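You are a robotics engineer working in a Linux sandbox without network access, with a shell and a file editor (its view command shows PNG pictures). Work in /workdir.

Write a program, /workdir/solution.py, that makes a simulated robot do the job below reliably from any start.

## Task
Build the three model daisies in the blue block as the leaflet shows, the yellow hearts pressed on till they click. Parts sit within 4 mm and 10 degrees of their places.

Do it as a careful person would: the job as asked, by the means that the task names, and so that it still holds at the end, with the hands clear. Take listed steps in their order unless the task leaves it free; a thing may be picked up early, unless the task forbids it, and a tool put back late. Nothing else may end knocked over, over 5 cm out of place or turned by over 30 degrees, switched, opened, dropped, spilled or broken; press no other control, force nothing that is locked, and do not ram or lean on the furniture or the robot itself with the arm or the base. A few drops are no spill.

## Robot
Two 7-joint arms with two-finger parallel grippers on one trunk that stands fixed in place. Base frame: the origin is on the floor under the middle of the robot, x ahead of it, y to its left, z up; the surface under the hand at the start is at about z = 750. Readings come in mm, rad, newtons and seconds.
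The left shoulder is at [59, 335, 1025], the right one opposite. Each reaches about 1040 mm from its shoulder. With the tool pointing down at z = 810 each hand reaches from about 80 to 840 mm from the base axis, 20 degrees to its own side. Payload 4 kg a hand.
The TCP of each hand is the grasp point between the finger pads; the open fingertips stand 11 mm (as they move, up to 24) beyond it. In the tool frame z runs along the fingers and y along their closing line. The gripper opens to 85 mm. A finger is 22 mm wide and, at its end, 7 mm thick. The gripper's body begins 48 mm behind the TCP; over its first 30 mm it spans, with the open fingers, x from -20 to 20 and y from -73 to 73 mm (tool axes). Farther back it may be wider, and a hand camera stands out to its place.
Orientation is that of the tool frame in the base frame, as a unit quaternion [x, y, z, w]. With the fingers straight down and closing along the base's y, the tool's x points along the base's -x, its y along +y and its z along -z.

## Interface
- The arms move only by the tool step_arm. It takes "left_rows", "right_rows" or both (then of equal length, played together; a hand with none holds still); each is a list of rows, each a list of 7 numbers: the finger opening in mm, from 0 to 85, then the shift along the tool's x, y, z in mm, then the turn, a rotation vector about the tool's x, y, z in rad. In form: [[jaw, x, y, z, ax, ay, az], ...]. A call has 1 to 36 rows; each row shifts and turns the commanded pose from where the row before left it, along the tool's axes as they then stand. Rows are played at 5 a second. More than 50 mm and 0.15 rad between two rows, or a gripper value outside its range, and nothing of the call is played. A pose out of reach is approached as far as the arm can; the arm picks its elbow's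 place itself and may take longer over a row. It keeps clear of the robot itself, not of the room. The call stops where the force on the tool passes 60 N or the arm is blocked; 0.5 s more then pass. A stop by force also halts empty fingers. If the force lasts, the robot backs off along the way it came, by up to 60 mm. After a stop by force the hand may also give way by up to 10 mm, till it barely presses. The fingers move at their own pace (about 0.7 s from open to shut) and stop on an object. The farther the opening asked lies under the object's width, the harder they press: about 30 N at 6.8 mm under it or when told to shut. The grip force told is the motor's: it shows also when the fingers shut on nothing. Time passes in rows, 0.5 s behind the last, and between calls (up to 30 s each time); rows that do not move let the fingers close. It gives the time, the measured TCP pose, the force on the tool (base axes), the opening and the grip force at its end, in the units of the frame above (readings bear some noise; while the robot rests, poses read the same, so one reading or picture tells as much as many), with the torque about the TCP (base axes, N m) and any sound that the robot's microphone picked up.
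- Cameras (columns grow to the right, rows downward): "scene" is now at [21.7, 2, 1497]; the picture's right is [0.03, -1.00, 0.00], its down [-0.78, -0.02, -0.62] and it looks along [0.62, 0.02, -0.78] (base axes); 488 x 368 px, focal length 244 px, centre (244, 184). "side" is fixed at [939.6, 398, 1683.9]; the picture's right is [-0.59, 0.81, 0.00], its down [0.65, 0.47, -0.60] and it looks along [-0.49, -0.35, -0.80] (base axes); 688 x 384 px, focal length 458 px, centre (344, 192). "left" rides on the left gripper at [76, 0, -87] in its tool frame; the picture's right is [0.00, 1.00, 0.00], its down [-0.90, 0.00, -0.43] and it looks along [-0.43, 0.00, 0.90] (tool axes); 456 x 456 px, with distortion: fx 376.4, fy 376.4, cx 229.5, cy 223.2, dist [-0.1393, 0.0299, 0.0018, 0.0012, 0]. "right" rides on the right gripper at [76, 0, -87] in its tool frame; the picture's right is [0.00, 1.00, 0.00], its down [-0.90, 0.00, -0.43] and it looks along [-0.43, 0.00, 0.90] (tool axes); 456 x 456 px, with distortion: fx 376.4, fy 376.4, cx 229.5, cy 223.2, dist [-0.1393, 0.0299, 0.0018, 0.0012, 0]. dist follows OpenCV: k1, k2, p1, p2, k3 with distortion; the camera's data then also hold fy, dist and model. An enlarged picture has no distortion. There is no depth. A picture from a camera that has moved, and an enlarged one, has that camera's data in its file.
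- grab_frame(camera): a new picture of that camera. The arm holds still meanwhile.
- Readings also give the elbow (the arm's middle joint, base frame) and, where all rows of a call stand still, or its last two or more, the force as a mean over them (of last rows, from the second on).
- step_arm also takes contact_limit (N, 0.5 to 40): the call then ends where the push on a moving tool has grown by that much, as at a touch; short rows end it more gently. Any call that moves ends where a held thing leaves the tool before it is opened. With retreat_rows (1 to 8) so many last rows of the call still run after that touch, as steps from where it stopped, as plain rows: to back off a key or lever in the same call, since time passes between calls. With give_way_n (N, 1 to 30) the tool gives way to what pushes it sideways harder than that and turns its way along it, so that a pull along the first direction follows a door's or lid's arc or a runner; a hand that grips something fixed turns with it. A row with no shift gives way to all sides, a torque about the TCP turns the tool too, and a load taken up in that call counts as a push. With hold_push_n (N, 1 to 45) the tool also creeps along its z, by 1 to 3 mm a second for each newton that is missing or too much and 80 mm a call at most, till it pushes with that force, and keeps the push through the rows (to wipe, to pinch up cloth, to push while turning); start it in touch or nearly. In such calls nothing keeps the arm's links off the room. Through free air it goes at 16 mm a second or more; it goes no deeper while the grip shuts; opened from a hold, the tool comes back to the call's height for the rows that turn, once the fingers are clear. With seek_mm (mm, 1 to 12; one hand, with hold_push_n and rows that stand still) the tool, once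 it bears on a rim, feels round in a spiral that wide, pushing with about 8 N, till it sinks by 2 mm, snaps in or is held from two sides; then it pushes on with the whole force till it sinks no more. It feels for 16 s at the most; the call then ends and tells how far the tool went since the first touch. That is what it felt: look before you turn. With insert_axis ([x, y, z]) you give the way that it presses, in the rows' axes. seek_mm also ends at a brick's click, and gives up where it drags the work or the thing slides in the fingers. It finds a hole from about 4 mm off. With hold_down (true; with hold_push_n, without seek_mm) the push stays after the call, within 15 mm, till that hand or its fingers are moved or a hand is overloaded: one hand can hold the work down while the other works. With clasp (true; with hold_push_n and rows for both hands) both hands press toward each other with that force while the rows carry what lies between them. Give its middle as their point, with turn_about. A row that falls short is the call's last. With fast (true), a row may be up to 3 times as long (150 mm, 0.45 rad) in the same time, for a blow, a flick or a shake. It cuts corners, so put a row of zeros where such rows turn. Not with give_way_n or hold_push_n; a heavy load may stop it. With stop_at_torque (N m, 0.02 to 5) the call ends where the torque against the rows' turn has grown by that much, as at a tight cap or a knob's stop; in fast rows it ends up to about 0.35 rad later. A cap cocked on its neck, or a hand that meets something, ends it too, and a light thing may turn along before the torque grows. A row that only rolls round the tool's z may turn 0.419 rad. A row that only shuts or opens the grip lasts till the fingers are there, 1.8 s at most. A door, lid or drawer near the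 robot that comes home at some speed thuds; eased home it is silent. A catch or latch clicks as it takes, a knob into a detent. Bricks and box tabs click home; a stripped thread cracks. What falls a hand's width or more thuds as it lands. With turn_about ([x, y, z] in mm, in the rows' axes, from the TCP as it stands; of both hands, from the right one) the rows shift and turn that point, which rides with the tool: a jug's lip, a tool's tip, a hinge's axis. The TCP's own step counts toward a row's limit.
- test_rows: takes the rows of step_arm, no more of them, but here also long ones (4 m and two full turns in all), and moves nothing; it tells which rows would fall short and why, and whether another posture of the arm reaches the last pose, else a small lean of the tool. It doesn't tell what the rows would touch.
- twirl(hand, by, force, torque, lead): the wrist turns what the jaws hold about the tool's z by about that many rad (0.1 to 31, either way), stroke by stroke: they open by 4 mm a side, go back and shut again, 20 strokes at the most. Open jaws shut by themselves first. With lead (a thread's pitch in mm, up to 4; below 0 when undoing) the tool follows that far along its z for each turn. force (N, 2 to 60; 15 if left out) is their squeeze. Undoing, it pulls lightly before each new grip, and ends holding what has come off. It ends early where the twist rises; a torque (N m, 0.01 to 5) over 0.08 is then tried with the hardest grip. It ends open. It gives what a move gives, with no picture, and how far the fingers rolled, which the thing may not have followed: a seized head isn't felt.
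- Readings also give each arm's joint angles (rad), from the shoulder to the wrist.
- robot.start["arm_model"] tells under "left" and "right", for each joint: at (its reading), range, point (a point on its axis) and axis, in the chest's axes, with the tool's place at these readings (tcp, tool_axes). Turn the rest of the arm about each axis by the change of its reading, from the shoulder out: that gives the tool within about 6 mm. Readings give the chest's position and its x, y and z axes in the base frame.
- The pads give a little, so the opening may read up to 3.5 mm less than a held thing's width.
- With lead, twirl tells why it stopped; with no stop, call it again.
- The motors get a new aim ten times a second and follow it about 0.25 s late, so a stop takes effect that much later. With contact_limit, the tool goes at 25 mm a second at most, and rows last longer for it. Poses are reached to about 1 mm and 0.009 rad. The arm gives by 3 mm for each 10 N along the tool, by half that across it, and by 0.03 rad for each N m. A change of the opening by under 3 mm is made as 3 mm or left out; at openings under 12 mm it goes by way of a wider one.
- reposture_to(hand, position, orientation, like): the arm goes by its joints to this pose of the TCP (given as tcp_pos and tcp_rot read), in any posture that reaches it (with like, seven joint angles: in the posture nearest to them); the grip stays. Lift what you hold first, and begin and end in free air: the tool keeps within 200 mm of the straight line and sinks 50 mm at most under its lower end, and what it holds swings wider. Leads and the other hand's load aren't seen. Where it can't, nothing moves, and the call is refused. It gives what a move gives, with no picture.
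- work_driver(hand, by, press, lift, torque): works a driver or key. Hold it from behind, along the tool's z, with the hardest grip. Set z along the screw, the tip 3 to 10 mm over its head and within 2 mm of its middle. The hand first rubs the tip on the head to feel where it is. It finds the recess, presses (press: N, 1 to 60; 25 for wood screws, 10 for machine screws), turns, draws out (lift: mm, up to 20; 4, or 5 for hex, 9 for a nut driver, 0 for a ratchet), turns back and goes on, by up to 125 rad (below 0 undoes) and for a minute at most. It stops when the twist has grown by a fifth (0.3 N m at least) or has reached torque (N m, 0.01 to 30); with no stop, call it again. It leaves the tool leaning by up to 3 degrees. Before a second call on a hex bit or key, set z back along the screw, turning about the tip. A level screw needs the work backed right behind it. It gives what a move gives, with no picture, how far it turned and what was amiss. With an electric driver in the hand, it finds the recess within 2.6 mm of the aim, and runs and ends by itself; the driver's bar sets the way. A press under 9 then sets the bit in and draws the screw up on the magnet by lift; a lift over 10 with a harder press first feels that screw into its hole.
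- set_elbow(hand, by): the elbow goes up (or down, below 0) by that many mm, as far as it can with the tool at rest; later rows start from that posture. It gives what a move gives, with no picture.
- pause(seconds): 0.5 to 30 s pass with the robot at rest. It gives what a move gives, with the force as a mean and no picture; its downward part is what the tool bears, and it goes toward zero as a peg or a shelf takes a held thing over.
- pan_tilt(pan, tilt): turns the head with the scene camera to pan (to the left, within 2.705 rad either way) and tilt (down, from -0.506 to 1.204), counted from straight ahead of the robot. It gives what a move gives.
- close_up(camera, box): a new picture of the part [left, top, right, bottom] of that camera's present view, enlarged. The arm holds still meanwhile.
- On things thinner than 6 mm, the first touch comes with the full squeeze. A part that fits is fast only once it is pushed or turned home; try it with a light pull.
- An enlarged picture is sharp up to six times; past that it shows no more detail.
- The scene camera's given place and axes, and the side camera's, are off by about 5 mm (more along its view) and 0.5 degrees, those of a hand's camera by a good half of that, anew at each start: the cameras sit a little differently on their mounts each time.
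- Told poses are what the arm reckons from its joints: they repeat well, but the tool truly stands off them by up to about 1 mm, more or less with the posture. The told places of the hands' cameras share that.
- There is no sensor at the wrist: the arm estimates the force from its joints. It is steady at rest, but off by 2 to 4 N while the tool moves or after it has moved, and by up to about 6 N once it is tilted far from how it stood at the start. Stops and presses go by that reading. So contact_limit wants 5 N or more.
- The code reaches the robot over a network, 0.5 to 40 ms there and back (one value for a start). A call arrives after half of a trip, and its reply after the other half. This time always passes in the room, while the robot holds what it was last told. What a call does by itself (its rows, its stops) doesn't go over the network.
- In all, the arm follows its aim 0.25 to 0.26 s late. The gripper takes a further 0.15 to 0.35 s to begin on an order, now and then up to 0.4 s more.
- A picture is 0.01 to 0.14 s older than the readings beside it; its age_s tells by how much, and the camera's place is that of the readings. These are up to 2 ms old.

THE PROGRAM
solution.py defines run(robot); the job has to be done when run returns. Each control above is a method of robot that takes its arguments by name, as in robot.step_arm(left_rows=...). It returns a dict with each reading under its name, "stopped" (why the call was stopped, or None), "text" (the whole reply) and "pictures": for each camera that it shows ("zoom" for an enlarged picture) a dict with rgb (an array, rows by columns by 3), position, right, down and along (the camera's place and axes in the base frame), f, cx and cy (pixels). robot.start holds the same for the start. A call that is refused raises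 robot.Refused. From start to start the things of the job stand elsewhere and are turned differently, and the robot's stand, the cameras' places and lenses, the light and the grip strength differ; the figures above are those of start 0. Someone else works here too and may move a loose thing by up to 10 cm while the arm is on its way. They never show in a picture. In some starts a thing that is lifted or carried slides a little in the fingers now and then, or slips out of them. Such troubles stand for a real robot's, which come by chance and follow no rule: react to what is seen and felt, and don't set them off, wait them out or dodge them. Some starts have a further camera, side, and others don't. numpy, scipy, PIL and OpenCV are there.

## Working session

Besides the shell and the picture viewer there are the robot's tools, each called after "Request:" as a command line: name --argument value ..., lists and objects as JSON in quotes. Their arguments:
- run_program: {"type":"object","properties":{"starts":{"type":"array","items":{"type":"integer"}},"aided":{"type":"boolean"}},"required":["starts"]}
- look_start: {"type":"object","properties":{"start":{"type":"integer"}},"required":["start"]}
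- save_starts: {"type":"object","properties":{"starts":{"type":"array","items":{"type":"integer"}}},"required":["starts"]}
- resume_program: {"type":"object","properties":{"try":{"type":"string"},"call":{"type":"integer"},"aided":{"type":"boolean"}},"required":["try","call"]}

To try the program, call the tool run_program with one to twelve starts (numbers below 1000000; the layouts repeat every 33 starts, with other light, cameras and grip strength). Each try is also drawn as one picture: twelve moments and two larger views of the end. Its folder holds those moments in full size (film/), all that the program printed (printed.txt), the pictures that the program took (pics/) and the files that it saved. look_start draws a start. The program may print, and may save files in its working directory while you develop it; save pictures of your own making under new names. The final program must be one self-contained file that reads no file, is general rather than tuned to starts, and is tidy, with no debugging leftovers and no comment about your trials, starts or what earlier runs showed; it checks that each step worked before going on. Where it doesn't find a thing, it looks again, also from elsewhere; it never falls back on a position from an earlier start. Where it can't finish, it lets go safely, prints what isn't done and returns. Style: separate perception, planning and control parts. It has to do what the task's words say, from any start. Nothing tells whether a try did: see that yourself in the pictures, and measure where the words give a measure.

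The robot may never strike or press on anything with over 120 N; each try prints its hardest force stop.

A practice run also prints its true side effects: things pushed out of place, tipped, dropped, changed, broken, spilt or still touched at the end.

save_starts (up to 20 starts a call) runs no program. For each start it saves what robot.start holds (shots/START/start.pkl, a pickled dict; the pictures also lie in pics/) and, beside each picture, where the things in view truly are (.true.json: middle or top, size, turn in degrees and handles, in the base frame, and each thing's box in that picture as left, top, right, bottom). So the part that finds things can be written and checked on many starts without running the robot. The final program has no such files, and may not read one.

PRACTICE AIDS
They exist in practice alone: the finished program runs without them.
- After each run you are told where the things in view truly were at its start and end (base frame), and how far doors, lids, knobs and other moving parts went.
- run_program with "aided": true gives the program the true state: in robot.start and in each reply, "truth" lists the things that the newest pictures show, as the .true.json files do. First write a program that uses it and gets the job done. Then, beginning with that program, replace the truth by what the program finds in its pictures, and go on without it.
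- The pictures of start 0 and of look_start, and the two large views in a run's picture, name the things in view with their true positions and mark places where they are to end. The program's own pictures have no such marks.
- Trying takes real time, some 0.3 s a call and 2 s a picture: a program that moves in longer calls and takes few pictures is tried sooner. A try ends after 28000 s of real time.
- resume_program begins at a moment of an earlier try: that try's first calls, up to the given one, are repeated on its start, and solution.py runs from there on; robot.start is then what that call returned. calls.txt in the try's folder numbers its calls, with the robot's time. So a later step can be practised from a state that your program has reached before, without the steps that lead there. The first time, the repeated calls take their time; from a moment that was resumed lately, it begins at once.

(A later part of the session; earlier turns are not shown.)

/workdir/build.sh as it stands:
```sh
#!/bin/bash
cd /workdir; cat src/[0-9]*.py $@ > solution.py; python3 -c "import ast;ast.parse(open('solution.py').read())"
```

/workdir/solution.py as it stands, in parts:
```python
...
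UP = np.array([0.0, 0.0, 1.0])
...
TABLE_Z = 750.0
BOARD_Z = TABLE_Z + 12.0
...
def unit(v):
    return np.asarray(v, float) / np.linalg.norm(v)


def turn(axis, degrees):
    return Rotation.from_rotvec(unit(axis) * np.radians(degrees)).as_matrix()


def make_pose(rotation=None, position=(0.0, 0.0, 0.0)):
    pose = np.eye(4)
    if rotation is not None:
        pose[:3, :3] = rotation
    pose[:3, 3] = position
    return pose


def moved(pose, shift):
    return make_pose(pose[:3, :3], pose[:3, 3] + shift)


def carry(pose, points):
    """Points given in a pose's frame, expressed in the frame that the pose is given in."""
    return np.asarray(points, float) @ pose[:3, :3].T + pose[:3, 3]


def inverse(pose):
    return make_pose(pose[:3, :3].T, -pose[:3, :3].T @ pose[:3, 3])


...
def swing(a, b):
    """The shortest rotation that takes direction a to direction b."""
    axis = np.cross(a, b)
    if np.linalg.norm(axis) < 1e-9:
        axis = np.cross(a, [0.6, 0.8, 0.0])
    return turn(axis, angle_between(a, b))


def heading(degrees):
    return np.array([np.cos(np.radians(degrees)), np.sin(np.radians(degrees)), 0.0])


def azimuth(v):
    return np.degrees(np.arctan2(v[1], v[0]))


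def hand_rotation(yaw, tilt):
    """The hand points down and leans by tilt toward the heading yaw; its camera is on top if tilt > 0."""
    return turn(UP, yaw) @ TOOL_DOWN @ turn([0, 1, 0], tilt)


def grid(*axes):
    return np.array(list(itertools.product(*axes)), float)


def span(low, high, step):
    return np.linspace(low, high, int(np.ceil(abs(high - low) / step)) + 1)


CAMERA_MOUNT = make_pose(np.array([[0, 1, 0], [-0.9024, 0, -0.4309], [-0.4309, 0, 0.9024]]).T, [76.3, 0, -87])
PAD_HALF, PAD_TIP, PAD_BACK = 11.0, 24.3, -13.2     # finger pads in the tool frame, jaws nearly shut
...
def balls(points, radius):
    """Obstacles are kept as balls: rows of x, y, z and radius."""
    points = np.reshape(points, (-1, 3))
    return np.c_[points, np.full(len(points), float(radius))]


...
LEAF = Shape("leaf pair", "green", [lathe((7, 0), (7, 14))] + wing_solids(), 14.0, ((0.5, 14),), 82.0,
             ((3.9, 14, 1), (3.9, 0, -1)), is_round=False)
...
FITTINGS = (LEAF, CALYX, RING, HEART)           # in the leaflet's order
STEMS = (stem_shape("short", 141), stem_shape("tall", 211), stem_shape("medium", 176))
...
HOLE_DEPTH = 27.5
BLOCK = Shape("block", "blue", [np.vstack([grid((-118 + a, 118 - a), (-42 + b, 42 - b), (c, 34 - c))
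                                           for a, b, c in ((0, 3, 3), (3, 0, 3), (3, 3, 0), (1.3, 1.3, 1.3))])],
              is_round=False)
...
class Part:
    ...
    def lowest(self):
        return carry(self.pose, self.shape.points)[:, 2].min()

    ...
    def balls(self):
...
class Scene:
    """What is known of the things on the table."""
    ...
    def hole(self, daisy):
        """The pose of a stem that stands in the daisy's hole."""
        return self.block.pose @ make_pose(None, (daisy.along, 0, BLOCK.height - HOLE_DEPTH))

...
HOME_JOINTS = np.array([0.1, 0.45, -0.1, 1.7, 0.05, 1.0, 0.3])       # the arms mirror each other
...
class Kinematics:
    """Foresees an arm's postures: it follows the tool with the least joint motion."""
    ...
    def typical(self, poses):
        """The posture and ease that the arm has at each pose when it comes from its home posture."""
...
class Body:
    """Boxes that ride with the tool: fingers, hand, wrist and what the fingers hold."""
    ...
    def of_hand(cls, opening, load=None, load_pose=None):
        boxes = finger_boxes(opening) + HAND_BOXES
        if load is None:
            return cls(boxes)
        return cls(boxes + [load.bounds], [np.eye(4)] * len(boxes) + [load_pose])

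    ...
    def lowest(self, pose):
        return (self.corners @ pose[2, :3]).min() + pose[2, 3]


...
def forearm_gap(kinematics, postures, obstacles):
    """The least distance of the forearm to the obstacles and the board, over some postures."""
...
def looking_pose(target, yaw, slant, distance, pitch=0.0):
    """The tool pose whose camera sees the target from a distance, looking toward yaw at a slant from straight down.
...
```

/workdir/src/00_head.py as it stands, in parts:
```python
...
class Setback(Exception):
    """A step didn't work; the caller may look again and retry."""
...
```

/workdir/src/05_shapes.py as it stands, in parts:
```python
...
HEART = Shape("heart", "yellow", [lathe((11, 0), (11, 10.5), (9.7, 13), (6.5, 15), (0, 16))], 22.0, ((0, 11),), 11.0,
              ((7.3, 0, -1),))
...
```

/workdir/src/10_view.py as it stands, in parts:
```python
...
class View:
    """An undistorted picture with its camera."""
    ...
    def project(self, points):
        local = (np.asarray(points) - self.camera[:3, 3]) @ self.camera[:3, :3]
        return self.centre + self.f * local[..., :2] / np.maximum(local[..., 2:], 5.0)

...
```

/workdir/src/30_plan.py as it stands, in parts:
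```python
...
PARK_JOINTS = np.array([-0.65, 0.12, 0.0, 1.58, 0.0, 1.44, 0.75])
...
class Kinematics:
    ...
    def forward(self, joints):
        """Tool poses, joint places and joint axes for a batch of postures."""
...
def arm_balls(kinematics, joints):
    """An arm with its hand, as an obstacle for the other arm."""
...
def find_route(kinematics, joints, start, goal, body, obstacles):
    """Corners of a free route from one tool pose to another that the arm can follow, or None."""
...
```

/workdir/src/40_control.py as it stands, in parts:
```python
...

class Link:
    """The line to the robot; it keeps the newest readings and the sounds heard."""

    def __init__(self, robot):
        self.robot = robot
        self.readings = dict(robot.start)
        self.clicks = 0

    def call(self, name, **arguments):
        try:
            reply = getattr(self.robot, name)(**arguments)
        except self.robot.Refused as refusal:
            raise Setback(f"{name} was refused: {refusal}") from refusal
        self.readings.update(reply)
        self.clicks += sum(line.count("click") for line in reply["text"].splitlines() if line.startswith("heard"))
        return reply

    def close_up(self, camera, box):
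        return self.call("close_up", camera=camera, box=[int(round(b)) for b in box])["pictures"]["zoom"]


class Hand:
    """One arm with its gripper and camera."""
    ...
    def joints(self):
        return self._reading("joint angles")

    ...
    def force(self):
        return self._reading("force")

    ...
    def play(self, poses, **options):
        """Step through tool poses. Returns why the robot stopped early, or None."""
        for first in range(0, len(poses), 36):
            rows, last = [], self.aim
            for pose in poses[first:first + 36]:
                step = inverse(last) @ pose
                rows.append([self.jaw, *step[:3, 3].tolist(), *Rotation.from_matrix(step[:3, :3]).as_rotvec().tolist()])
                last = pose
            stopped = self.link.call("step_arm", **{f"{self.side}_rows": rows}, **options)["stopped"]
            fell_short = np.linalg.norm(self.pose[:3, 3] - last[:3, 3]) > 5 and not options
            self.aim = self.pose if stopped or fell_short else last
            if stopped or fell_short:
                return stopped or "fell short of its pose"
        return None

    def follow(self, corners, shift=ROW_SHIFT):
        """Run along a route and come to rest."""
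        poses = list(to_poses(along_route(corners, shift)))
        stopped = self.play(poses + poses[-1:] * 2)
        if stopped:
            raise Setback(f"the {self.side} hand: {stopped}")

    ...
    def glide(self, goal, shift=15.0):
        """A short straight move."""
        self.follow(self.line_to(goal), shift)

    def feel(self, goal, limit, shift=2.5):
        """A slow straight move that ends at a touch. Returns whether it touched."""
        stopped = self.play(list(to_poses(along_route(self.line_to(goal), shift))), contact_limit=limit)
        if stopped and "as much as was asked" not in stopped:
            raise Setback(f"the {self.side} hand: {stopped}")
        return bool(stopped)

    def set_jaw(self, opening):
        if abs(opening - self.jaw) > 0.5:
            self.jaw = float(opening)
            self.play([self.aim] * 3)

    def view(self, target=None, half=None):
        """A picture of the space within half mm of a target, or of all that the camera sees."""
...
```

```bash
cd /workdir && cat > src/35_grasp.py <<'E'
# ======================================================================================================
# Planning: viewpoints, grips and where a part goes
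# ======================================================================================================

OPENING = 15.0          # the jaws open by this much more than a part is wide
HOVER = 38.0            # the last look at a part is from this far over the grip
PAD_SPOTS = grid(span(-10, 10, 1), [0], span(8, 29, 0.75))
GRIP_TILTS = (33, 24, 42, 14, 4, -8, -20, -32, -45, -55, 52, 62, -65, 110, 122, 135, 147, -122, -135, -147)


def viewpoints(hand, target, slant, distance, obstacles, yaws=None, pitch=0.0):
    """Tool poses with a free view of the target, and their yaws: the handiest first."""
    yaws = np.arange(0, 360, 20) if yaws is None else np.asarray(yaws, float)
    poses = np.array([looking_pose(target, yaw, slant, distance, pitch) for yaw in yaws])
    postures, ease = hand.kinematics.typical(poses)
    costs = 3 * (1 - ease) + 0.5 * np.abs(postures - hand.joints).sum(1)
    others = obstacles[np.linalg.norm(obstacles[:, :3] - target, axis=1) > 45]
    body = hand.body
    for index in np.argsort(costs):
        pose = poses[index]
        sight = unit(carry(pose, CAMERA_MOUNT[:3, 3]) - target)
        along = np.clip((others[:, :3] - target) @ sight, 0, distance)
        aside = np.linalg.norm(others[:, :3] - target - along[:, None] * sight, axis=1) - others[:, 3]
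        if (ease[index] > 0.15 and body.lowest(pose) > BOARD_Z + 35 and body.gap(pose, obstacles) > 15
                and aside[others[:, 2] > target[2] + 15].min(initial=99) > 12
                and forearm_gap(hand.kinematics, postures[index][None], obstacles) > 20):
            yield pose, yaws[index]


@dataclass
class Destination:
    """Poses in which a part may be let go, with a cost for each; it comes down into them by rise."""
    poses: np.ndarray
    costs: np.ndarray
    rise: float
    hosts: list                                 # what it is meant to touch there
    best_tilt: float = 33.0                     # the hand's camera then looks straight down the hole


def spun(pose, degrees):
    return [pose @ make_pose(turn(UP, d)) for d in degrees]


def daisy_destination(scene, daisy, shape):
    if shape is daisy.stem:
        poses = spun(scene.hole(daisy), range(0, 360, 15))
        return Destination(np.array(poses), np.zeros(len(poses)), HOLE_DEPTH + 12, [scene.block], -45.0)
    seat = daisy.seat(shape)
    if shape is LEAF:
        seat = make_pose(swing(UP, seat[:3, 2]) @ scene.block.pose[:3, :3], seat[:3, 3])
        options = [(moved(pose, fall * UP), fall / 4) for pose in spun(seat, (0, 180)) for fall in (0, 6, 12)]
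    else:
        options = [(pose, 0.0) for pose in spun(seat, range(0, 360, 15))]
    return Destination(*map(np.array, zip(*options)), shape.seat + 10, list(daisy.parts))


def free_spots(scene, part, count):
    """Bare places on the board that both hands reach."""
    obstacles = scene.obstacles(without=[part])
    spots = grid(span(300, 560, 15), span(-260, 260, 15), [BOARD_Z])
    room = np.array([(np.linalg.norm(obstacles[:, :2] - spot[:2], axis=1) - obstacles[:, 3]).min() for spot in spots])
    inside = np.array([cv2.pointPolygonTest(np.float32(scene.board[:, :2]), tuple(spot[:2]), True) for spot in spots])
    spare = np.minimum(room, inside - 20) - part.shape.radius
    merit = np.minimum(spare, 45) - 0.12 * np.linalg.norm(spots[:, :2] - (400, 0), axis=1)
    chosen = []
    for spot in spots[np.argsort(-np.where(spare > 12, merit, merit - 1000))]:
        if len(chosen) < count and all(np.linalg.norm(spot - other) > 70 for other in chosen):
            chosen.append(spot)
    return chosen


def board_destination(scene, part, on_side):
    """Somewhere on the board to take the part anew: upright, or on its side halfway through turning it over."""
    shape = part.shape
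    resting = make_pose(turn((0, 1, 0), 90), (-shape.height / 2, 0, shape.radius)) if on_side else np.eye(4)
    rolls = (0, 180) if on_side else (0,)
    options = [(pose, 0.7 * rank + (0 if shape.is_round else 2 * abs(np.cos(np.radians(yaw)))))
               for rank, spot in enumerate(free_spots(scene, part, 3)) for yaw in range(0, 360, 30)
               for pose in spun(make_pose(turn(UP, yaw), spot) @ resting, rolls)]
    return Destination(*map(np.array, zip(*options)), 25.0, [])


def best_placement(hand, shape, load_pose, destination, scene, carried):
    """The cost and tool pose of the best way to bring a held part to its destination, or None."""
    holding = Body.of_hand(shape.width, shape, load_pose)
    empty = [Body.of_hand(shape.width + extra) for extra in (0, OPENING)]
    poses = destination.poses @ inverse(load_pose)
    falls = np.array([max(0.0, BOARD_Z + 1.5 - empty[0].lowest(pose)) for pose in poses])
    poses[:, 2, 3] += falls
    usable = (falls < 9) & (poses[:, 2, 2] < -0.4)
    if not usable.any():
        return None
    poses, costs = poses[usable], (destination.costs + falls / 3)[usable]
    postures, ease = hand.kinematics.typical(np.array([*poses, *(moved(p, destination.rise * UP) for p in poses)]))
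    ease = ease.reshape(2, -1).min(0)
    costs = costs + 3 * (1 - ease) + 0.15 * np.abs(postures[:len(poses), 6])
    others = scene.obstacles(without=destination.hosts + [carried])
    hosts = np.vstack([host.balls for host in destination.hosts] + [np.zeros((0, 4))])
    best = None
    for index in np.argsort(costs):
        if ease[index] < 0.12 or (best and best[0] < costs[index]):
            continue
        way = [moved(poses[index], height * UP) for height in span(0, destination.rise, 22)]
        gap = min(body.gap(pose, others) for pose in way for body in (holding, empty[1]))
        if (gap > 3 and min(body.gap(pose, hosts) for pose in way for body in empty) > 0.3
                and forearm_gap(hand.kinematics, postures[index][None], others) > 15):
            cost = costs[index] + max(0.0, 20 - gap) / 8
            best = (cost, poses[index]) if best is None or cost < best[0] else best
    return best


def between_pads(part, band, rotation, floor):
    """The tool pose of this rotation that holds a stretch of the part's axis best, and the length in touch."""
    shape, middle = part.shape, np.mean(band)
    axis, centre = rotation.T @ part.pose[:3, 2], carry(part.pose, middle * UP)
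    line = PAD_SPOTS[:, None] + (span(*band, 1) - middle)[:, None] * axis
    margin = np.minimum(PAD_HALF - np.abs(line[..., 0]), PAD_TIP - line[..., 2])
    contact = np.clip(margin / 2, 0, 1).mean(1) * np.ptp(band)
    outer = (shape.width + OPENING) / 2 + 7
    corners = grid((-PAD_HALF, PAD_HALF), (-outer, outer), [PAD_TIP]) - PAD_SPOTS[:, None]
    over_underside = (corners @ axis).min(1) + middle
    over_floor = (corners @ rotation[2]).min(1) + centre[2] - floor
    merit = contact - 0.4 * np.maximum(0, 1.5 - over_underside) + 0.03 * PAD_SPOTS[:, 2] - 0.02 * np.abs(PAD_SPOTS[:, 0])
    index = np.argmax(np.where((over_floor > 1.8) & (over_underside > shape.finger_floor), merit, -99))
    return make_pose(rotation, centre - rotation @ PAD_SPOTS[index]), contact[index]


def way_up(pose):
    """The steepest direction in which the open fingers leave a part without touching it."""
    return unit(UP - pose[2, 1] * pose[:3, 1])


def grips(part, obstacles, best_tilt):
    """Ways to take a part where it lies: cost, tilt of the hand to the part's axis, tool pose."""
    shape = part.shape
    body = Body.of_hand(shape.width + OPENING)
    support = BOARD_Z if part.lowest > BOARD_Z - 4 else TABLE_Z
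    found = []
    for band, tilt, roll in itertools.product(shape.bands, GRIP_TILTS, range(0, 360, 30 if shape.is_round else 180)):
        rotation = part.pose[:3, :3] @ hand_rotation(roll, tilt)
        if abs(rotation[2, 1]) > 0.45 or rotation[2, 2] > -0.48:
            continue
        for floor in support + np.array([0, 2.5, 5, 8, 12]):
            pose, contact = between_pads(part, band, rotation, floor)
            if contact < 3.5 or body.lowest(pose) < support + 0.5:
                break
            gap = min(body.gap(moved(pose, height * way_up(pose)), obstacles) for height in (0, 12, HOVER))
            if gap > 1.5:
                cost = abs(tilt - best_tilt) / 14 + 5 * (1 - contact / np.ptp(band)) + max(0.0, 8 - gap) / 4
                found.append((cost, tilt, pose))
                break
    return found


@dataclass
class Transfer:
    """A hand takes a part, with the part at load_pose in the tool's frame."""
    cost: float
    hand: object
    load_pose: np.ndarray


def plan_transfer(hands, part, destination, scene, near):
    """The best hand and grip for bringing a part to a destination, or None. Near are more obstacles around it."""
    obstacles = np.vstack([scene.obstacles(without=[part]), near])
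    options = grips(part, obstacles, destination.best_tilt)
    if not options:
        return None
    poses = np.array([pose for _, _, pose in options])
    ranked = []
    for hand in hands:
        postures, ease = hand.kinematics.typical(np.array([*poses, *(moved(p, HOVER * UP) for p in poses)]))
        ease = ease.reshape(2, -1).min(0)
        ranked += [(cost + 3 * (1 - e) + 0.15 * abs(posture[6]), hand, tilt, pose, posture)
                   for (cost, tilt, pose), e, posture in zip(options, ease, postures) if e > 0.12]
    best, tried = None, []
    for cost, hand, tilt, pose, posture in sorted(ranked, key=lambda option: option[0]):
        if best and cost > best.cost:
            break
        if tried.count((hand, tilt)) < 2 and forearm_gap(hand.kinematics, posture[None], obstacles) > 15:
            tried.append((hand, tilt))
            load_pose = inverse(pose) @ part.pose
            placement = best_placement(hand, part.shape, load_pose, destination, scene, part)
            if placement and (best is None or cost + placement[0] < best.cost):
                best = Transfer(cost + placement[0], hand, load_pose)
    return best


E
cat > tmp/truth.py <<'E'
# dev helpers: truth -> poses
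def truth_part(t):
    name=t['name']
    shape=BLOCK if 'block' in name else next((s for s in STEMS if s.name.split()[0] in name and 'stem' in name),None) or next((s for s in FITTINGS if s.name in name),None)
    if shape is None: return None
    R=turn(UP,t['yaw'])
    if shape is BLOCK and R[1,0]<0: R=turn(UP,t['yaw']+180)
    if shape in STEMS and t['tilt']>45: R=turn(UP,t['yaw']-90)@turn([0,1,0],90)
    elif shape not in STEMS and t['tilt']>45: R=R@turn([0,1,0],t['tilt'])
    p=Part(shape,make_pose(R,np.array(t['centre'])-R@shape.middle)); p.truth=t
    return p
def leaflet_balls(foot,yaw):
    P=make_pose(turn(UP,yaw),foot)
    g=grid(span(0,280,18),span(-205,205,18))
    return balls(carry(P,np.c_[g[:,0]*0.454+4,g[:,1],g[:,0]*0.891]),14)
def truth_scene(things):
    sc=Scene()
    for t in things:
        p=truth_part(t)
        if p is None: continue
        if p.shape is BLOCK: sc.block=p
        else: sc.loose.append(p)
    stems=[p for p in sc.loose if p.shape in STEMS]
    yaw=np.mean([azimuth(p.pose[:3,2])+90 for p in stems])
    mid=next(p for p in stems if 'medium' in p.shape.name).middle
    rests=[]
    for p in stems:
        for d in (36,114):
            c=carry(p.pose,(p.shape.height-d)*UP); F=make_pose(turn(UP,yaw),[c[0],c[1],762])
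            rests.append(balls(carry(F,grid((-10,-5,5,10),(-2,2),(8,15))),3))
    sc.fixtures['rests']=np.vstack(rests)
    b=sc.block.pose[:3,3]
    sc.fixtures['leaflet']=leaflet_balls(b+heading(yaw)*75,yaw)
    F=make_pose(turn(UP,yaw),[mid[0],mid[1],762])
    sc.board=carry(F,[(-110,-300,0),(-110,300,0),(250,300,0),(250,-300,0)])
    return sc
E
cat > tmp/t.py <<'E'
import sys,pickle,json,time; sys.path.insert(0,'/workdir')
from solution import *
exec(open('/workdir/tmp/truth.py').read())
np.set_printoptions(precision=1,suppress=True,linewidth=200)
class H:
    def __init__(s,st,side): s.kinematics=Kinematics(st,side); s.side=side; s.joints=HOME_JOINTS
for i in map(int,sys.argv[1:]):
    st=pickle.load(open(f'/workdir/shots/{i}/start.pkl','rb'))
    things={}
    for c in ('scene','left','right','side'):
        try:
            for t in json.load(open(f'/workdir/shots/{i}/pics/000_{c}.true.json'))['things']: things[(t['name'],*t['centre'])]=t
        except FileNotFoundError: pass
    sc=truth_scene(things.values()); hands=[H(st,'left'),H(st,'right')]
    print('start',i,'block',sc.block.pose[:3,3],azimuth(sc.block.pose[:3,0]),len(sc.loose))
    for shape in (None,)+FITTINGS:
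        for d in sc.daisies[::-1]:
            sh=shape or d.stem
            c=[p for p in sc.loose if p.shape is sh]
            if not c: continue
            part=min(c,key=lambda p:np.linalg.norm(p.middle-sc.hole(d)[:3,3]))
            t0=time.time(); dest=daisy_destination(sc,d,sh)
            tr=plan_transfer(hands,part,dest,sc,np.zeros((0,4)))
            tag=''
            if tr is None:
                for side in (False,True):
                    dest=board_destination(sc,part,side); tr=plan_transfer(hands,part,dest,sc,np.zeros((0,4))); tag='RELAY%d'%side
                    if tr: break
            if tr:
                pick=part.pose@inverse(tr.load_pose); pl=best_placement(tr.hand,sh,tr.load_pose,dest,sc,part)[1]
                up=tr.load_pose[:3,2]
                print(f' {sh.name:11s}{d.stem.name[:4]} {part.middle} t{part.tilt:.0f} {tag} {tr.hand.side} c={tr.cost:.1f} tilt {np.degrees(np.arctan2(up[0],-up[2])):.0f} o={tr.load_pose[[0,2],3]} pickyaw {azimuth(pick[:3,1])-90:.0f} placeyaw {azimuth(pl[:3,1])-90:.0f} {time.time()-t0:.1f}s')
            else: print(' NONE',sh.name,d.stem.name,part.middle,part.tilt)
            sc.loose.remove(part)
            part.pose=sc.hole(d) if shape is None else make_pose(sc.block.pose[:3,:3],d.seat(sh)[:3,3]); d.parts.append(part)
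E
./build.sh; python3 tmp/t.py 0 1 4 18
```

```text
start 0 block [595.  20. 762.] 89.99999999999999 15
 medium stemmedi [449.   4. 778.] t90  left c=2.8 tilt -55 o=[95. 82.] pickyaw -90 placeyaw -0 0.2s
 tall stem  tall [494.  22. 778.] t90  left c=2.1 tilt -45 o=[48.9 64.2] pickyaw -90 placeyaw -75 0.2s
 short stem shor [404. -13. 778.] t90  left c=2.8 tilt -55 o=[66.4 62. ] pickyaw -90 placeyaw -75 0.2s
 leaf pair  medi [579. 361. 769.] t0  right c=4.2 tilt 42 o=[-11.9  26.1] pickyaw -86 placeyaw -90 0.6s
 leaf pair  tall [357. 306. 769.] t0  right c=1.6 tilt 33 o=[-11.9  26.1] pickyaw -57 placeyaw -90 0.2s
 leaf pair  shor [450. 389. 762.] t0  left c=2.7 tilt 33 o=[-8.9 23.1] pickyaw -33 placeyaw 90 0.6s
 calyx      medi [580. 167. 768.] t0  left c=1.6 tilt 24 o=[-10.6  25.9] pickyaw -258 placeyaw -240 1.4s
 calyx      tall [433. 204. 768.] t0  right c=1.2 tilt 33 o=[-11.5  26.2] pickyaw -54 placeyaw -135 0.5s
 calyx      shor [386. 216. 768.] t0  left c=1.5 tilt 33 o=[-11.5  26.2] pickyaw 49 placeyaw -255 0.9s
 petal ring medi [ 517. -178.  768.] t0  left c=2.2 tilt 33 o=[-13.1  28.5] pickyaw -170 placeyaw -240 0.8s
 petal ring tall [ 394. -139.  768.] t0  left c=2.1 tilt 33 o=[-13.1  28.5] pickyaw 67 placeyaw -225 0.5s
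 petal ring shor [ 695. -351.  763.] t0  right c=3.4 tilt 33 o=[-13.1  28.5] pickyaw -131 placeyaw -210 1.4s
 heart      medi [ 526. -301.  770.] t0  right c=2.2 tilt 33 o=[-12.   26.1] pickyaw -267 placeyaw -120 0.5s
 heart      tall [ 391. -222.  770.] t0  left c=2.0 tilt 33 o=[-12.   26.1] pickyaw 70 placeyaw -225 0.3s
 heart      shor [ 415. -310.  770.] t0  left c=2.1 tilt 33 o=[-12.   26.1] pickyaw 55 placeyaw -240 0.6s
start 1 block [645.  20. 762.] 89.99999999999999 15
 medium stemmedi [499.   4. 778.] t90  left c=3.4 tilt -65 o=[105.1  66.8] pickyaw -90 placeyaw -0 0.2s
 tall stem  tall [544.  22. 778.] t90  left c=2.6 tilt -55 o=[59.  56.8] pickyaw -90 placeyaw -75 0.2s
 short stem shor [454. -13. 778.] t90  left c=2.8 tilt -55 o=[66.4 62. ] pickyaw -90 placeyaw -60 0.2s
 leaf pair  medi [477. 143. 769.] t0  right c=3.9 tilt 33 o=[-11.9  26.1] pickyaw -97 placeyaw -90 0.7s
 leaf pair  tall [531. 324. 769.] t0  left c=4.0 tilt 33 o=[-11.9  26.1] pickyaw -4 placeyaw 90 0.3s
 leaf pair  shor [649. 354. 769.] t0  left c=8.6 tilt 4 o=[-6.5 26.5] pickyaw -170 placeyaw -90 1.1s
 calyx      medi [574. 173. 768.] t0  right c=1.3 tilt 33 o=[-11.5  26.2] pickyaw -183 placeyaw -120 1.0s
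 calyx      tall [656. 236. 768.] t0  right c=1.1 tilt 33 o=[-11.5  26.2] pickyaw -163 placeyaw -150 0.7s
 calyx      shor [591. 233. 768.] t0  left c=1.4 tilt 33 o=[-11.5  26.2] pickyaw -124 placeyaw -255 0.9s
 petal ring medi [ 560. -165.  768.] t0  left c=2.1 tilt 33 o=[-13.1  28.5] pickyaw -270 placeyaw -240 0.9s
 petal ring tall [ 726. -242.  768.] t0  right c=2.1 tilt 33 o=[-13.1  28.5] pickyaw -99 placeyaw -150 0.6s
 petal ring shor [ 445. -185.  768.] t0  left c=3.4 tilt 33 o=[-13.1  28.5] pickyaw 66 placeyaw 90 2.3s
 heart      medi [ 575. -279.  770.] t0  right c=2.1 tilt 33 o=[-12.   26.1] pickyaw -248 placeyaw -120 0.6s
 heart      tall [ 478. -304.  770.] t0  left c=2.0 tilt 33 o=[-12.   26.1] pickyaw -207 placeyaw -210 0.3s
 heart      shor [ 429. -304.  770.] t0  left c=2.1 tilt 33 o=[-12.   26.1] pickyaw 60 placeyaw -240 0.5s
start 4 block [545. -80. 762.] 89.99999999999999 15
 medium stemmedi [399. -96. 778.] t90  left c=3.5 tilt -65 o=[105.1  66.8] pickyaw -90 placeyaw -15 0.2s
 tall stem  tall [444. -78. 778.] t90  left c=3.0 tilt -55 o=[59.  56.8] pickyaw -90 placeyaw -0 0.2s
 short stem shor [ 354. -113.  778.] t90  left c=3.4 tilt -65 o=[73.4 52. ] pickyaw -90 placeyaw -75 0.1s
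 leaf pair  medi [427. 103. 769.] t0  right c=1.7 tilt 33 o=[-11.9  26.1] pickyaw -70 placeyaw -90 0.2s
 leaf pair  tall [586. 135. 769.] t0  left c=5.3 tilt 33 o=[-11.9  26.1] pickyaw -242 placeyaw 90 0.3s
 leaf pair  shor [326.  29. 769.] t0  right c=7.1 tilt 24 o=[-10.9  26.6] pickyaw -35 placeyaw 90 1.7s
 calyx      medi [543. 243. 768.] t0  right c=1.3 tilt 33 o=[-11.5  26.2] pickyaw -89 placeyaw -120 0.5s
 calyx      tall [421. 281. 755.] t0  right c=1.8 tilt 33 o=[-11.5  27. ] pickyaw -65 placeyaw -120 0.4s
 calyx      shor [329. 262. 768.] t0  left c=1.5 tilt 33 o=[-11.5  26.2] pickyaw 30 placeyaw -255 0.6s
 petal ring medi [ 609. -347.  768.] t0  right c=2.3 tilt 33 o=[-13.1  28.5] pickyaw -115 placeyaw -120 0.6s
 petal ring tall [ 376. -356.  768.] t0  left c=2.1 tilt 33 o=[-13.1  28.5] pickyaw 62 placeyaw -225 0.4s
 petal ring shor [ 463. -437.  766.] t0  right c=3.5 tilt 33 o=[-13.1  28.5] pickyaw 52 placeyaw -210 1.5s
 heart      medi [ 402. -297.  770.] t0  right c=2.3 tilt 33 o=[-12.   26.1] pickyaw -59 placeyaw -120 0.6s
 heart      tall [ 306. -216.  770.] t0  left c=2.0 tilt 33 o=[-12.   26.1] pickyaw 49 placeyaw -225 0.4s
 heart      shor [ 379. -467.  758.] t180 RELAY1 right c=9.9 tilt 135 o=[ 1.1 14.6] pickyaw -229 placeyaw 90 0.9s
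start 18 block [530.  61. 762.] 97.0 15
 medium stemmedi [399.  54. 778.] t90  left c=2.1 tilt -45 o=[80.  95.3] pickyaw -90 placeyaw 52 0.2s
 tall stem  tall [444.  72. 778.] t90  left c=4.0 tilt -65 o=[65.3 48.2] pickyaw -90 placeyaw -83 0.3s
 short stem shor [354.  37. 778.] t90  left c=2.0 tilt -45 o=[55.3 70.5] pickyaw -90 placeyaw -83 0.2s
 leaf pair  medi [311. 227. 769.] t0  right c=4.6 tilt 14 o=[-7.8 27. ] pickyaw -92 placeyaw -83 0.6s
 leaf pair  tall [549. 348. 769.] t0  left c=1.7 tilt 33 o=[-11.9  26.1] pickyaw -249 placeyaw -263 0.2s
 leaf pair  shor [567. 443. 757.] t0  left c=8.6 tilt 4 o=[-6.5 26.5] pickyaw -177 placeyaw -83 0.8s
 NONE calyx medium stem [592. 214. 768.] 0.0
 calyx      tall [413. 212. 768.] t0  right c=1.3 tilt 33 o=[-11.5  26.2] pickyaw -58 placeyaw -158 0.7s
 calyx      shor [322. 356. 768.] t0  left c=1.6 tilt 33 o=[-11.5  26.2] pickyaw 20 placeyaw -263 0.6s
 petal ring medi [ 560. -151.  768.] t0  left c=2.2 tilt 33 o=[-13.1  28.5] pickyaw -173 placeyaw -248 0.8s
 petal ring tall [ 460. -128.  768.] t0  right c=2.2 tilt 33 o=[-13.1  28.5] pickyaw -59 placeyaw -128 0.8s
 petal ring shor [ 327. -128.  768.] t0  left c=3.5 tilt 33 o=[-13.1  28.5] pickyaw 29 placeyaw 67 2.2s
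 heart      medi [289.   0. 760.] t90 RELAY1 right c=1.8 tilt 52 o=[-0.3 23.4] pickyaw -95 placeyaw -210 1.3s
 heart      tall [ 450. -275.  770.] t0  left c=2.0 tilt 33 o=[-12.   26.1] pickyaw 76 placeyaw -233 0.4s
 heart      shor [ 319. -240.  770.] t0  left c=2.2 tilt 33 o=[-12.   26.1] pickyaw 34 placeyaw -248 0.5s
```

```bash
cd /workdir && cat > tmp/t2.py <<'E'
import sys,pickle,json,time; sys.path.insert(0,'/workdir')
from solution import *
exec(open('/workdir/tmp/truth.py').read())
np.set_printoptions(precision=2,suppress=True,linewidth=200)
st=pickle.load(open('/workdir/shots/0/start.pkl','rb'))
k=Kinematics(st,'left')
for P,yaw,t in [((649,354,770),190,33),((649,354,770),190,24),((649,354,770),190,14),((649,354,770),10,-20),((649,354,770),10,14),((645,98,830),90,33),((645,98,830),90,24),((645,98,920),90,33),((645,98,920),90,24)]:
    R=hand_rotation(yaw,t); pose=make_pose(R,np.array(P)-R@[-10,0,24])
    q,e=k.typical(pose[None]); print(P,yaw,t,q[0],e)
k=Kinematics(st,'right')
for P,yaw,t in [((449,-22,778),-90,45),((449,-22,778),-90,35),((595,-58,885),0,-45),((595,-58,885),30,-45),((595,-58,885),60,-45),((595,-58,885),90,-45),((595,-58,885),-30,-45),((595,-58,885),-60,-45)]:
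    R=hand_rotation(yaw,t); pose=make_pose(R,np.array(P)-R@[0,0,18])
    q,e=k.typical(pose[None]); print(P,yaw,t,q[0],e)
E
python3 tmp/t2.py
```

```text
(649, 354, 770) 190 33 [ 0.13  0.73  0.17  1.96 -0.02 -0.11 -0.19] [-0.75]
(649, 354, 770) 190 24 [ 0.07  0.74  0.12  1.79 -0.05  0.2  -0.13] [0.15]
(649, 354, 770) 190 14 [ 0.04  0.79  0.1   1.58 -0.07  0.54 -0.09] [1.]
(649, 354, 770) 10 -20 [-0.28  0.79 -0.42  1.76  0.94  0.43  2.16] [0.8]
(649, 354, 770) 10 14 [-0.27  1.17 -0.63  0.88  0.51  1.47  2.76] [0.55]
(645, 98, 830) 90 33 [-0.2   0.99 -0.62  1.25 -0.08  0.9   1.46] [1.]
(645, 98, 830) 90 24 [-0.07  0.94 -0.53  1.21  0.02  0.96  1.32] [1.]
(645, 98, 920) 90 33 [-0.17  0.86 -0.59  1.16 -0.14  1.09  1.42] [1.]
(645, 98, 920) 90 24 [-0.05  0.84 -0.51  1.09 -0.03  1.16  1.3 ] [1.]
(449, -22, 778) -90 45 [-0.39  1.09 -0.89  2.01 -0.11  0.16  1.58] [0.03]
(449, -22, 778) -90 35 [-0.2   0.91 -0.76  1.98 -0.05  0.22  1.35] [0.21]
(595, -58, 885) 0 -45 [0.76 0.58 0.05 1.96 1.65 0.47 0.91] [0.9]
(595, -58, 885) 30 -45 [-0.16  0.72 -0.87  2.07 -0.93 -0.5  -1.91] [-1.86]
(595, -58, 885) 60 -45 [ 0.04  0.62 -0.19  1.9  -1.41  0.48 -1.  ] [0.94]
(595, -58, 885) 90 -45 [ 0.06  0.79 -0.01  1.49 -0.94  1.04 -1.07] [1.]
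(595, -58, 885) -30 -45 [ 0.77  0.75 -0.14  1.59  1.11  1.02  1.02] [1.]
(595, -58, 885) -60 -45 [ 0.78  0.99 -0.14  1.05  0.84  1.5   0.98] [1.]
```

```bash
cd /workdir && cat > src/45_crew.py <<'E'
class Crew:
    """Both arms in the scene. One works while the other waits at its own side."""

    def __init__(self, link, scene):
        self.link, self.scene = link, scene
        self.hands = [Hand(link, "left"), Hand(link, "right")]
        self.working = None

    def nearest(self, point):
        return self.hands[0 if point[1] > 0 else 1]

    def other(self, hand):
        return self.hands[hand is self.hands[0]]

    def obstacles(self, hand):
        other = self.other(hand)
        return np.vstack([self.scene.obstacles(), arm_balls(other.kinematics, other.joints)])

    def _route(self, hand, goal):
        return find_route(hand.kinematics, hand.joints, hand.aim, goal, hand.body, self.obstacles(hand))

    def park(self, hand):
        """Take a hand out of the way and out of the head camera's view, into its usual posture."""
        home = hand.kinematics.forward(PARK_JOINTS[None])[0][0]
        route = self._route(hand, home) if self.scene.block else None
        if route is None:
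            hand.glide(moved(hand.aim, max(0.0, SAFE_Z - hand.aim[2, 3]) * UP), 30)
            route = self._route(hand, home)
        if route is not None:
            hand.follow(route)
        if route is None or np.abs(hand.joints - PARK_JOINTS).max() > 0.5:
            hand.reposture(home, PARK_JOINTS)
        self.working = None

    def make_way(self, hand=None):
        if self.working not in (None, hand):
            self.park(self.working)

    def travel(self, hand, goal):
        self.make_way(hand)
        route = self._route(hand, goal)
        if route is None and self.working:
            self.park(hand)
            route = self._route(hand, goal)
        if route is None:
            raise Setback(f"the {hand.side} hand finds no way to {goal[:3, 3].round()}")
        self.working = hand
        hand.follow(route)

    def go_look(self, hand, target, slant, distance, yaws=None, pitch=0.0):
        """Bring a hand's camera to a view of the target. Returns the yaw that it looks along."""
        self.make_way(hand)
        choices = list(itertools.islice(viewpoints(hand, target, slant, distance, self.obstacles(hand), yaws, pitch), 3))
        if not choices:
            raise Setback(f"the {hand.side} hand has no view of {target.round()}")
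        pose, yaw = next((c for c in choices if self._route(hand, c[0]) is not None), choices[0])
        self.travel(hand, pose)
        return yaw

    def head_views(self):
        """Enlarged pictures of the whole work area from the head."""
        self.make_way()
        self.link.call("pan_tilt", pan=0.0, tilt=1.05)
        picture = self.link.call("grab_frame", camera="scene")["pictures"]["scene"]
        whole = View(picture)
        height, width = whole.rgb.shape[:2]
        pixels = whole.project(grid((150, 820), (-570, 570), [BOARD_Z]))
        low, high = np.maximum(pixels.min(0), 0), np.minimum(pixels.max(0), (width, height))
        size = max((high - low) / (width, height)) / 2.9 * np.array([width, height])
        corners = grid(*(np.linspace(a, b - s, int(np.ceil((b - a) / s))) for a, b, s in zip(low, high, size)))
        return [View(self.link.close_up("scene", (*corner, *(corner + size)))) for corner in corners]


E
python3 - <<'E'
p='/workdir/src/40_control.py'; s=open(p).read()
s=s.replace('''class Link:''','''SAFE_Z = 1090.0          # a hand this high is over everything on the table


class Link:''')
s=s.replace('''    def set_jaw(self''','''    def rest(self):
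        self.play([self.aim] * 3)

    def reposture(self, pose, joints):
        self.link.call("reposture_to", hand=self.side, position=pose[:3, 3].tolist(),
                       orientation=Rotation.from_matrix(pose[:3, :3]).as_quat().tolist(), like=joints.tolist())
        self.aim = self.pose

    def set_jaw(self''')
s=s.replace('''            self.jaw = float(opening)
            self.play([self.aim] * 3)''','''            self.jaw = float(opening)
            self.rest()''')
open(p,'w').write(s)
E
cat > tmp/dev1.py <<'E'
import pickle, traceback, time
exec(open('/workdir/tmp/truth.py').read())
np.set_printoptions(precision=2,suppress=True,linewidth=200)
REC=[]; TRUTH={}
_call=Link.call
def call(self,name,**a):
    r=_call(self,name,**a)
    if r.get('truth'): self.truth=r['truth']['things'] if isinstance(r['truth'],dict) else r['truth']
    extra=[l for l in r['text'].split('\n') if l.startswith('heard') or 'leant' in l or 'seek' in l or 'felt' in l]
    if extra: print('    TEXT',extra)
    return r
Link.call=call
def rec(tag,hand,view,**k):
    REC.append(dict(tag=tag,side=hand.side if hand else None,rgb=view.rgb,f=view.f,centre=view.centre,camera=view.camera,tool=hand.pose if hand else None,width=hand.width if hand else None,truth=getattr(LINK,'truth',None),**k)); return view
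def save(): pickle.dump(REC,open('rec.pkl','wb'))
def true_of(shape,near):
    c=[p for p in map(truth_part,LINK.truth) if p and p.shape is shape]
    return min(c,key=lambda p:np.linalg.norm(p.middle-near)) if c else None
def begin(robot):
    global LINK
    LINK=link=Link(robot); crew=Crew(link,Scene())
    for h in crew.hands: h.glide(moved(h.aim,max(0,SAFE_Z-h.aim[2,3])*UP),30)
    for h in crew.hands:
        crew.park(h); print(h.side,'parked',h.joints)
        for jaw in (0,40):
            h.set_jaw(jaw); rec('fingers',h,h.view(carry(h.pose,(11,0,5)),24 if jaw==0 else 36))
    things={}
    vs=crew.head_views()
    for v in vs: rec('head',None,v)
    link.call('grab_frame',camera='scene')
    crew.scene=truth_scene(link.truth); print('loose',len(crew.scene.loose))
    return link,crew,crew.scene
def inspect(crew,part,hand=None):
    sh=part.shape; hand=hand or crew.nearest(part.middle); hand.set_jaw(85)
    half=min(sh.height*0.62,200) if sh in STEMS else sh.radius+22
    yaw=crew.go_look(hand,part.middle,0,215 if sh in STEMS else 175)
    rec('top',hand,hand.view(part.middle,half),name=sh.name,guess=part.pose)
    yaws=None
    if sh is LEAF or sh in STEMS:
        a=azimuth(part.pose[:3,0 if sh is LEAF else 2]); yaws=[a+s+d for s in (90,270) for d in (-40,-20,0,20,40)]
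    try: crew.go_look(hand,part.middle,45,215 if sh in STEMS else 185,yaws)
    except Setback as e:
        print('  ',e); return
    rec('oblique',hand,hand.view(part.middle,half if sh in STEMS else sh.radius+10),name=sh.name,guess=part.pose)
def look_block(crew,hand):
    b=crew.scene.block; hand.set_jaw(85)
    for slant,yaws in ((5,None),(40,range(-60,61,20))):
        crew.go_look(hand,b.middle,slant,290,yaws,pitch=5); rec('block',hand,hand.view(b.middle,150),guess=b.pose)
def look_stem(crew,hand,daisy,tag,pitch,z=-12):
    tip=carry(daisy.parts[0].pose,(daisy.stem.height+z)*UP)
    yaw=crew.go_look(hand,tip,42,190,pitch=pitch)
    rec(tag,hand,hand.view(tip,38),stem=daisy.stem.name,n=len(daisy.parts),guess=daisy.parts[0].pose)
    yaw2=crew.go_look(hand,tip,42,190,[yaw+s*d for s in (1,-1) for d in (60,75,90,105,120)],pitch=pitch)
    rec(tag,hand,hand.view(tip,38),stem=daisy.stem.name,n=len(daisy.parts),guess=daisy.parts[0].pose)
    print('   stem views',yaw,yaw2)
def load_views(hand,tag):
    sh=hand.load; P=hand.pose@hand.load_pose
    if sh in STEMS:
        for z in (18,np.mean(sh.bands[0])-28): rec(tag,hand,hand.view(carry(P,z*UP),26),name=sh.name,load_pose=hand.load_pose)
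    else: rec(tag,hand,hand.view(carry(P,sh.middle),min(sh.radius+8,38)),name=sh.name,load_pose=hand.load_pose)
def pick(crew,part,tr):
    hand=tr.hand; sh=part.shape
    crew.make_way(hand); hand.set_jaw(sh.width+OPENING)
    grip=part.pose@inverse(tr.load_pose); up=way_up(grip)
    crew.travel(hand,moved(grip,HOVER*up))
    rec('hover',hand,hand.view(carry(part.pose,np.mean(sh.bands[0])*UP),45 if sh in STEMS else sh.radius+10),name=sh.name,guess=part.pose)
    hand.glide(moved(grip,22*up))
    if hand.feel(grip,9,4): print('   TOUCH at pick',hand.pose[:3,3]-grip[:3,3],hand.force)
    hand.rest(); err=hand.pose[:3,3]-grip[:3,3]
    hand.load_pose=inverse(hand.pose)@part.pose; hand.load_pose[1,3]=0
    hand.set_jaw(max(0,sh.width-7)); hand.load=sh; crew.scene.loose.remove(part)
    up_=tr.load_pose[:3,2]
    print(f'  picked {sh.name} {hand.side} tilt {np.degrees(np.arctan2(up_[0],-up_[2])):.0f} err',err,'w',hand.width,'F',hand.force)
    load_views(hand,'gripped')
    hand.glide(moved(hand.aim,45*UP))
def report(hand,goal,tag):
    P=hand.pose@hand.load_pose
    print(f'   {tag}: off',P[:3,3]-goal[:3,3],'F',hand.force,'w',hand.width)
    return P[2,3]-goal[2,3]
def update_stem(daisy):
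    t=true_of(daisy.stem,daisy.parts[0].middle)
    if t is None: return
    foot=daisy.hole[:3,3]
    print('   stem truth',t.truth['centre'],t.truth['tilt'],t.truth['foot_top_z'],'vs',carry(daisy.hole,daisy.stem.middle))
def place(crew,hand,daisy,part,offset,k):
    sc=crew.scene; sh=part.shape
    dest=daisy_destination(sc,daisy,sh)
    if sh not in STEMS:
        try: look_stem(crew,hand,daisy,'stem',18); update_stem(daisy)
        except Setback as e: print('   ',e)
    pl=best_placement(hand,sh,hand.load_pose,dest,sc,part)[1]
    goal=pl@hand.load_pose
    pl=moved(pl,offset)
    crew.travel(hand,moved(pl,dest.rise*UP)); load_views(hand,'held')
    t=true_of(sh,carry(hand.pose@hand.load_pose,sh.middle))
    if t: print('   held truth-minus-belief',np.array(t.truth['centre'])-carry(hand.pose@hand.load_pose,sh.middle),'tilt',t.truth['tilt'])
    report(hand,goal,'hover')
    touched=hand.feel(moved(pl,-5*UP),8,2.0)
    h=report(hand,goal,f'feel {touched}')
    if h>3 and sh is not HEART or h>8:
        down=(hand.aim[:3,:3].T@-UP).tolist()
        r=LINK.call('step_arm',**{hand.side+'_rows':[[hand.jaw,0,0,0,0,0,0]]*3},hold_push_n=9,seek_mm=4,insert_axis=down); hand.aim=hand.pose
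        print('   SEEK',r['stopped'],[l for l in r['text'].split('\n') if not l.startswith(('left','right','chest','head','clock','truth'))][:4])
        h=report(hand,goal,'seek')
        if h>3:
            touched=hand.feel(moved(hand.aim,-(h+5)*UP),8,2.0); h=report(hand,goal,f'feel {touched}')
    if sh is HEART and k==0:
        for i in range(6):
            hand.play([moved(hand.aim,-d*UP) for d in (1,2,2,2)]); report(hand,goal,'press')
            if LINK.clicks or hand.force[2]>35: break
    load_views(hand,'seated')
    hand.set_jaw(sh.width+OPENING); hand.load=None
    part.pose=goal if sh in STEMS else make_pose(goal[:3,:3],daisy.seat(sh)[:3,3]); daisy.parts.append(part)
    if sh in STEMS: hand.glide(moved(hand.aim,-45*hand.aim[:3,2]))
    else: hand.glide(moved(hand.aim,(dest.rise+8)*UP))
    rec('after',hand,hand.view(part.middle if sh not in STEMS else carry(goal,sh.height*UP),45),name=sh.name)
    t=true_of(sh,part.middle)
    if t: print('   END',t.truth['centre'],'yaw',t.truth['yaw'],'tilt',t.truth['tilt'],t.truth['foot_top_z'],'expected',part.middle)
    if sh is HEART and k>0:
        hand.set_jaw(0)
        R=hand.aim[:3,:3]; yaw=azimuth(R[:,1])-90; R=hand_rotation(yaw,12)
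        top=carry(part.pose,16*UP); P=make_pose(R,top-R@[-3,0,PAD_TIP])
        crew.travel(hand,moved(P,25*UP)); n=LINK.clicks
        hand.feel(moved(P,-4*UP),7,2); print('   tip touch',hand.pose[:3,3]-P[:3,3],hand.force)
        for i in range(7):
            hand.play([moved(hand.aim,-d*UP) for d in (1,2,2,2)]); print('   tip press',hand.pose[:3,3]-P[:3,3],hand.force)
            if LINK.clicks>n or hand.force[2]>42: break
        hand.glide(moved(hand.aim,40*UP))
        rec('after',hand,hand.view(part.middle,45),name=sh.name)
        t=true_of(sh,part.middle)
        if t: print('   END',t.truth['centre'],'tilt',t.truth['tilt'],t.truth['foot_top_z'])
def run(robot):
    try:
        link,crew,sc=begin(robot)
        look_block(crew,crew.hands[1])
        for shape in (None,)+FITTINGS:
            for k,d in enumerate(sc.daisies[::-1]):
                sh=shape or d.stem; d.hole=sc.hole(d)
                part=min([p for p in sc.loose if p.shape is sh],key=lambda p:np.linalg.norm(p.middle-sc.hole(d)[:3,3]))
                print(sh.name,'->',d.stem.name,part.middle,'clock',link.readings['clock'])
                inspect(crew,part)
                tr=plan_transfer(crew.hands,part,daisy_destination(sc,d,sh),sc,np.zeros((0,4)))
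                if tr is None: print('  NO PLAN'); continue
                pick(crew,part,tr)
                place(crew,tr.hand,d,part,np.zeros(3),k)
                save()
        for d in sc.daisies: look_stem(crew,crew.hands[1],d,'final',0,-40)
        crew.make_way()
    except Exception: traceback.print_exc()
    save()
E
./build.sh tmp/dev1.py
```

```text
(no output)
```

Request:
run_program --starts '[14]' --aided true

```text
start 14: the program ran to its end; ended at 127 s after 79 calls; force stops 0; side effects: none; picture: runs/009_start14/film.png
truly, at the start (base frame, mm): stoneware flower block middle [645.0, 20.0, 779.0], turned -90.0 degrees; short daisy stem middle [454.0, -13.0, 778.0], turned 0.0 degrees; daisy leaf pair middle [439.0, 359.0, 769.0], turned -131.0 degrees; daisy calyx middle [718.0, 255.0, 768.0], turned 102.0 degrees; daisy petal ring middle [524.0, -154.0, 768.0], turned -175.0 degrees; tall daisy stem middle [544.0, 22.0, 778.0], turned 0.0 degrees; daisy leaf pair middle [584.0, 291.0, 769.0], turned 173.0 degrees; daisy calyx middle [458.0, 236.0, 768.0], turned 4.0 degrees; daisy petal ring middle [618.0, -314.0, 768.0], turned 123.0 degrees; medium daisy stem middle [499.0, 4.0, 778.0], turned 0.0 degrees; daisy leaf pair middle [420.0, 128.0, 769.0], turned -48.0 degrees; daisy calyx middle [501.0, 211.0, 768.0], turned 168.0 degrees; daisy petal ring middle [666.0, -157.0, 768.0], turned -114.0 degrees; daisy heart middle [460.0, -279.0, 770.0], turned -163.0 degrees; daisy heart middle [540.0, -321.0, 770.0], turned 113.0 degrees; daisy heart middle [406.0, -138.0, 770.0], turned 60.0 degrees
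truly, at the end (base frame, mm): stoneware flower block middle [645.0, 20.0, 779.0], turned -90.0 degrees; short daisy stem middle [454.0, -13.0, 778.0], turned 0.0 degrees; daisy leaf pair middle [439.0, 359.0, 769.0], turned -131.0 degrees; daisy calyx middle [718.0, 255.0, 768.0], turned 102.0 degrees; daisy petal ring middle [524.0, -154.0, 768.0], turned -175.0 degrees; tall daisy stem middle [646.0, 23.0, 874.0], turned -60.0 degrees; daisy leaf pair middle [584.0, 291.0, 769.0], turned 173.0 degrees; daisy calyx middle [458.0, 236.0, 768.0], turned 4.0 degrees; daisy petal ring middle [618.0, -314.0, 768.0], turned 123.0 degrees; medium daisy stem middle [645.0, -60.0, 856.0], turned 14.0 degrees; daisy leaf pair middle [420.0, 128.0, 769.0], turned -48.0 degrees; daisy calyx middle [501.0, 211.0, 768.0], turned 168.0 degrees; daisy petal ring middle [666.0, -157.0, 768.0], turned -114.0 degrees; daisy heart middle [460.0, -279.0, 770.0], turned -163.0 degrees; daisy heart middle [540.0, -321.0, 770.0], turned 113.0 degrees; daisy heart middle [406.0, -138.0, 770.0], turned 60.0 degrees
left parked [-0.7   0.12 -0.05  1.58  0.    1.44  0.74]
right parked [-0.69  0.12 -0.04  1.58  0.01  1.44  0.74]
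loose 15
medium stem -> medium stem [499.   4. 778.] clock 35.6
  picked medium stem left tilt -65 err [0.   0.2  0.21] w 6.8 F [ 2.3 -0.8  0.3]
   held truth-minus-belief [ 0.65  0.17 -0.02] tilt 0
   hover: off [ 0.47  0.47 39.52] F [-1.2  0.9 -0.1] w 6.8
   feel True: off [-0.42 -0.89  0.05] F [ 1.9 -0.6  0.7] w 6.8
   END [645.0, -60.0, 856.0] yaw 14.0 tilt 0 [768.0, 945.0] expected [645.  -58.  856.5]
tall stem -> tall stem [544.  22. 778.] clock 84.7
  picked tall stem left tilt -55 err [-0.3   1.29  0.8 ] w 6.8 F [ 0.6 -1.2 -0.3]
   held truth-minus-belief [0.55 0.26 0.56] tilt 1
   hover: off [-0.15  1.84 39.45] F [ 1.   0.9 -2.1] w 6.8
   feel True: off [-0.49  1.23 -0.72] F [0.6 0.9 1.1] w 6.8
   END [646.0, 23.0, 874.0] yaw -60.0 tilt 2 [768.0, 980.0] expected [645.  20. 874.]
short stem -> short stem [454. -13. 778.] clock 122.8
Traceback (most recent call last):
  File "solution.py", line 1035, in run
    inspect(crew,part)
    ~~~~~~~^^^^^^^^^^^
  File "solution.py", line 930, in inspect
    yaw=crew.go_look(hand,part.middle,0,215 if sh in STEMS else 175)
  File "solution.py", line 873, in go_look
    self.make_way(hand)
    ~~~~~~~~~~~~~^^^^^^
  File "solution.py", line 858, in make_way
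    self.park(self.working)
    ~~~~~~~~~^^^^^^^^^^^^^^
  File "solution.py", line 851, in park
    hand.follow(route)
    ~~~~~~~~~~~^^^^^^^
  File "solution.py", line 777, in follow
    raise Setback(f"the {self.side} hand: {stopped}")
<run_path>.Setback: the left hand: fell short of its pose
```

```bash
cd /workdir && tail -8 runs/009_start14/calls.txt | cut -c1-400; ls runs/009_start14
```

```text
72 114.0 s close_up
73 119.5 s step_arm
74 119.5 s close_up
75 119.5 s close_up
76 121.0 s step_arm
77 122.8 s step_arm
78 122.8 s close_up
79 127.0 s step_arm
calls.txt
film
film.png
pics
printed.txt
rec.pkl
solution.py
```

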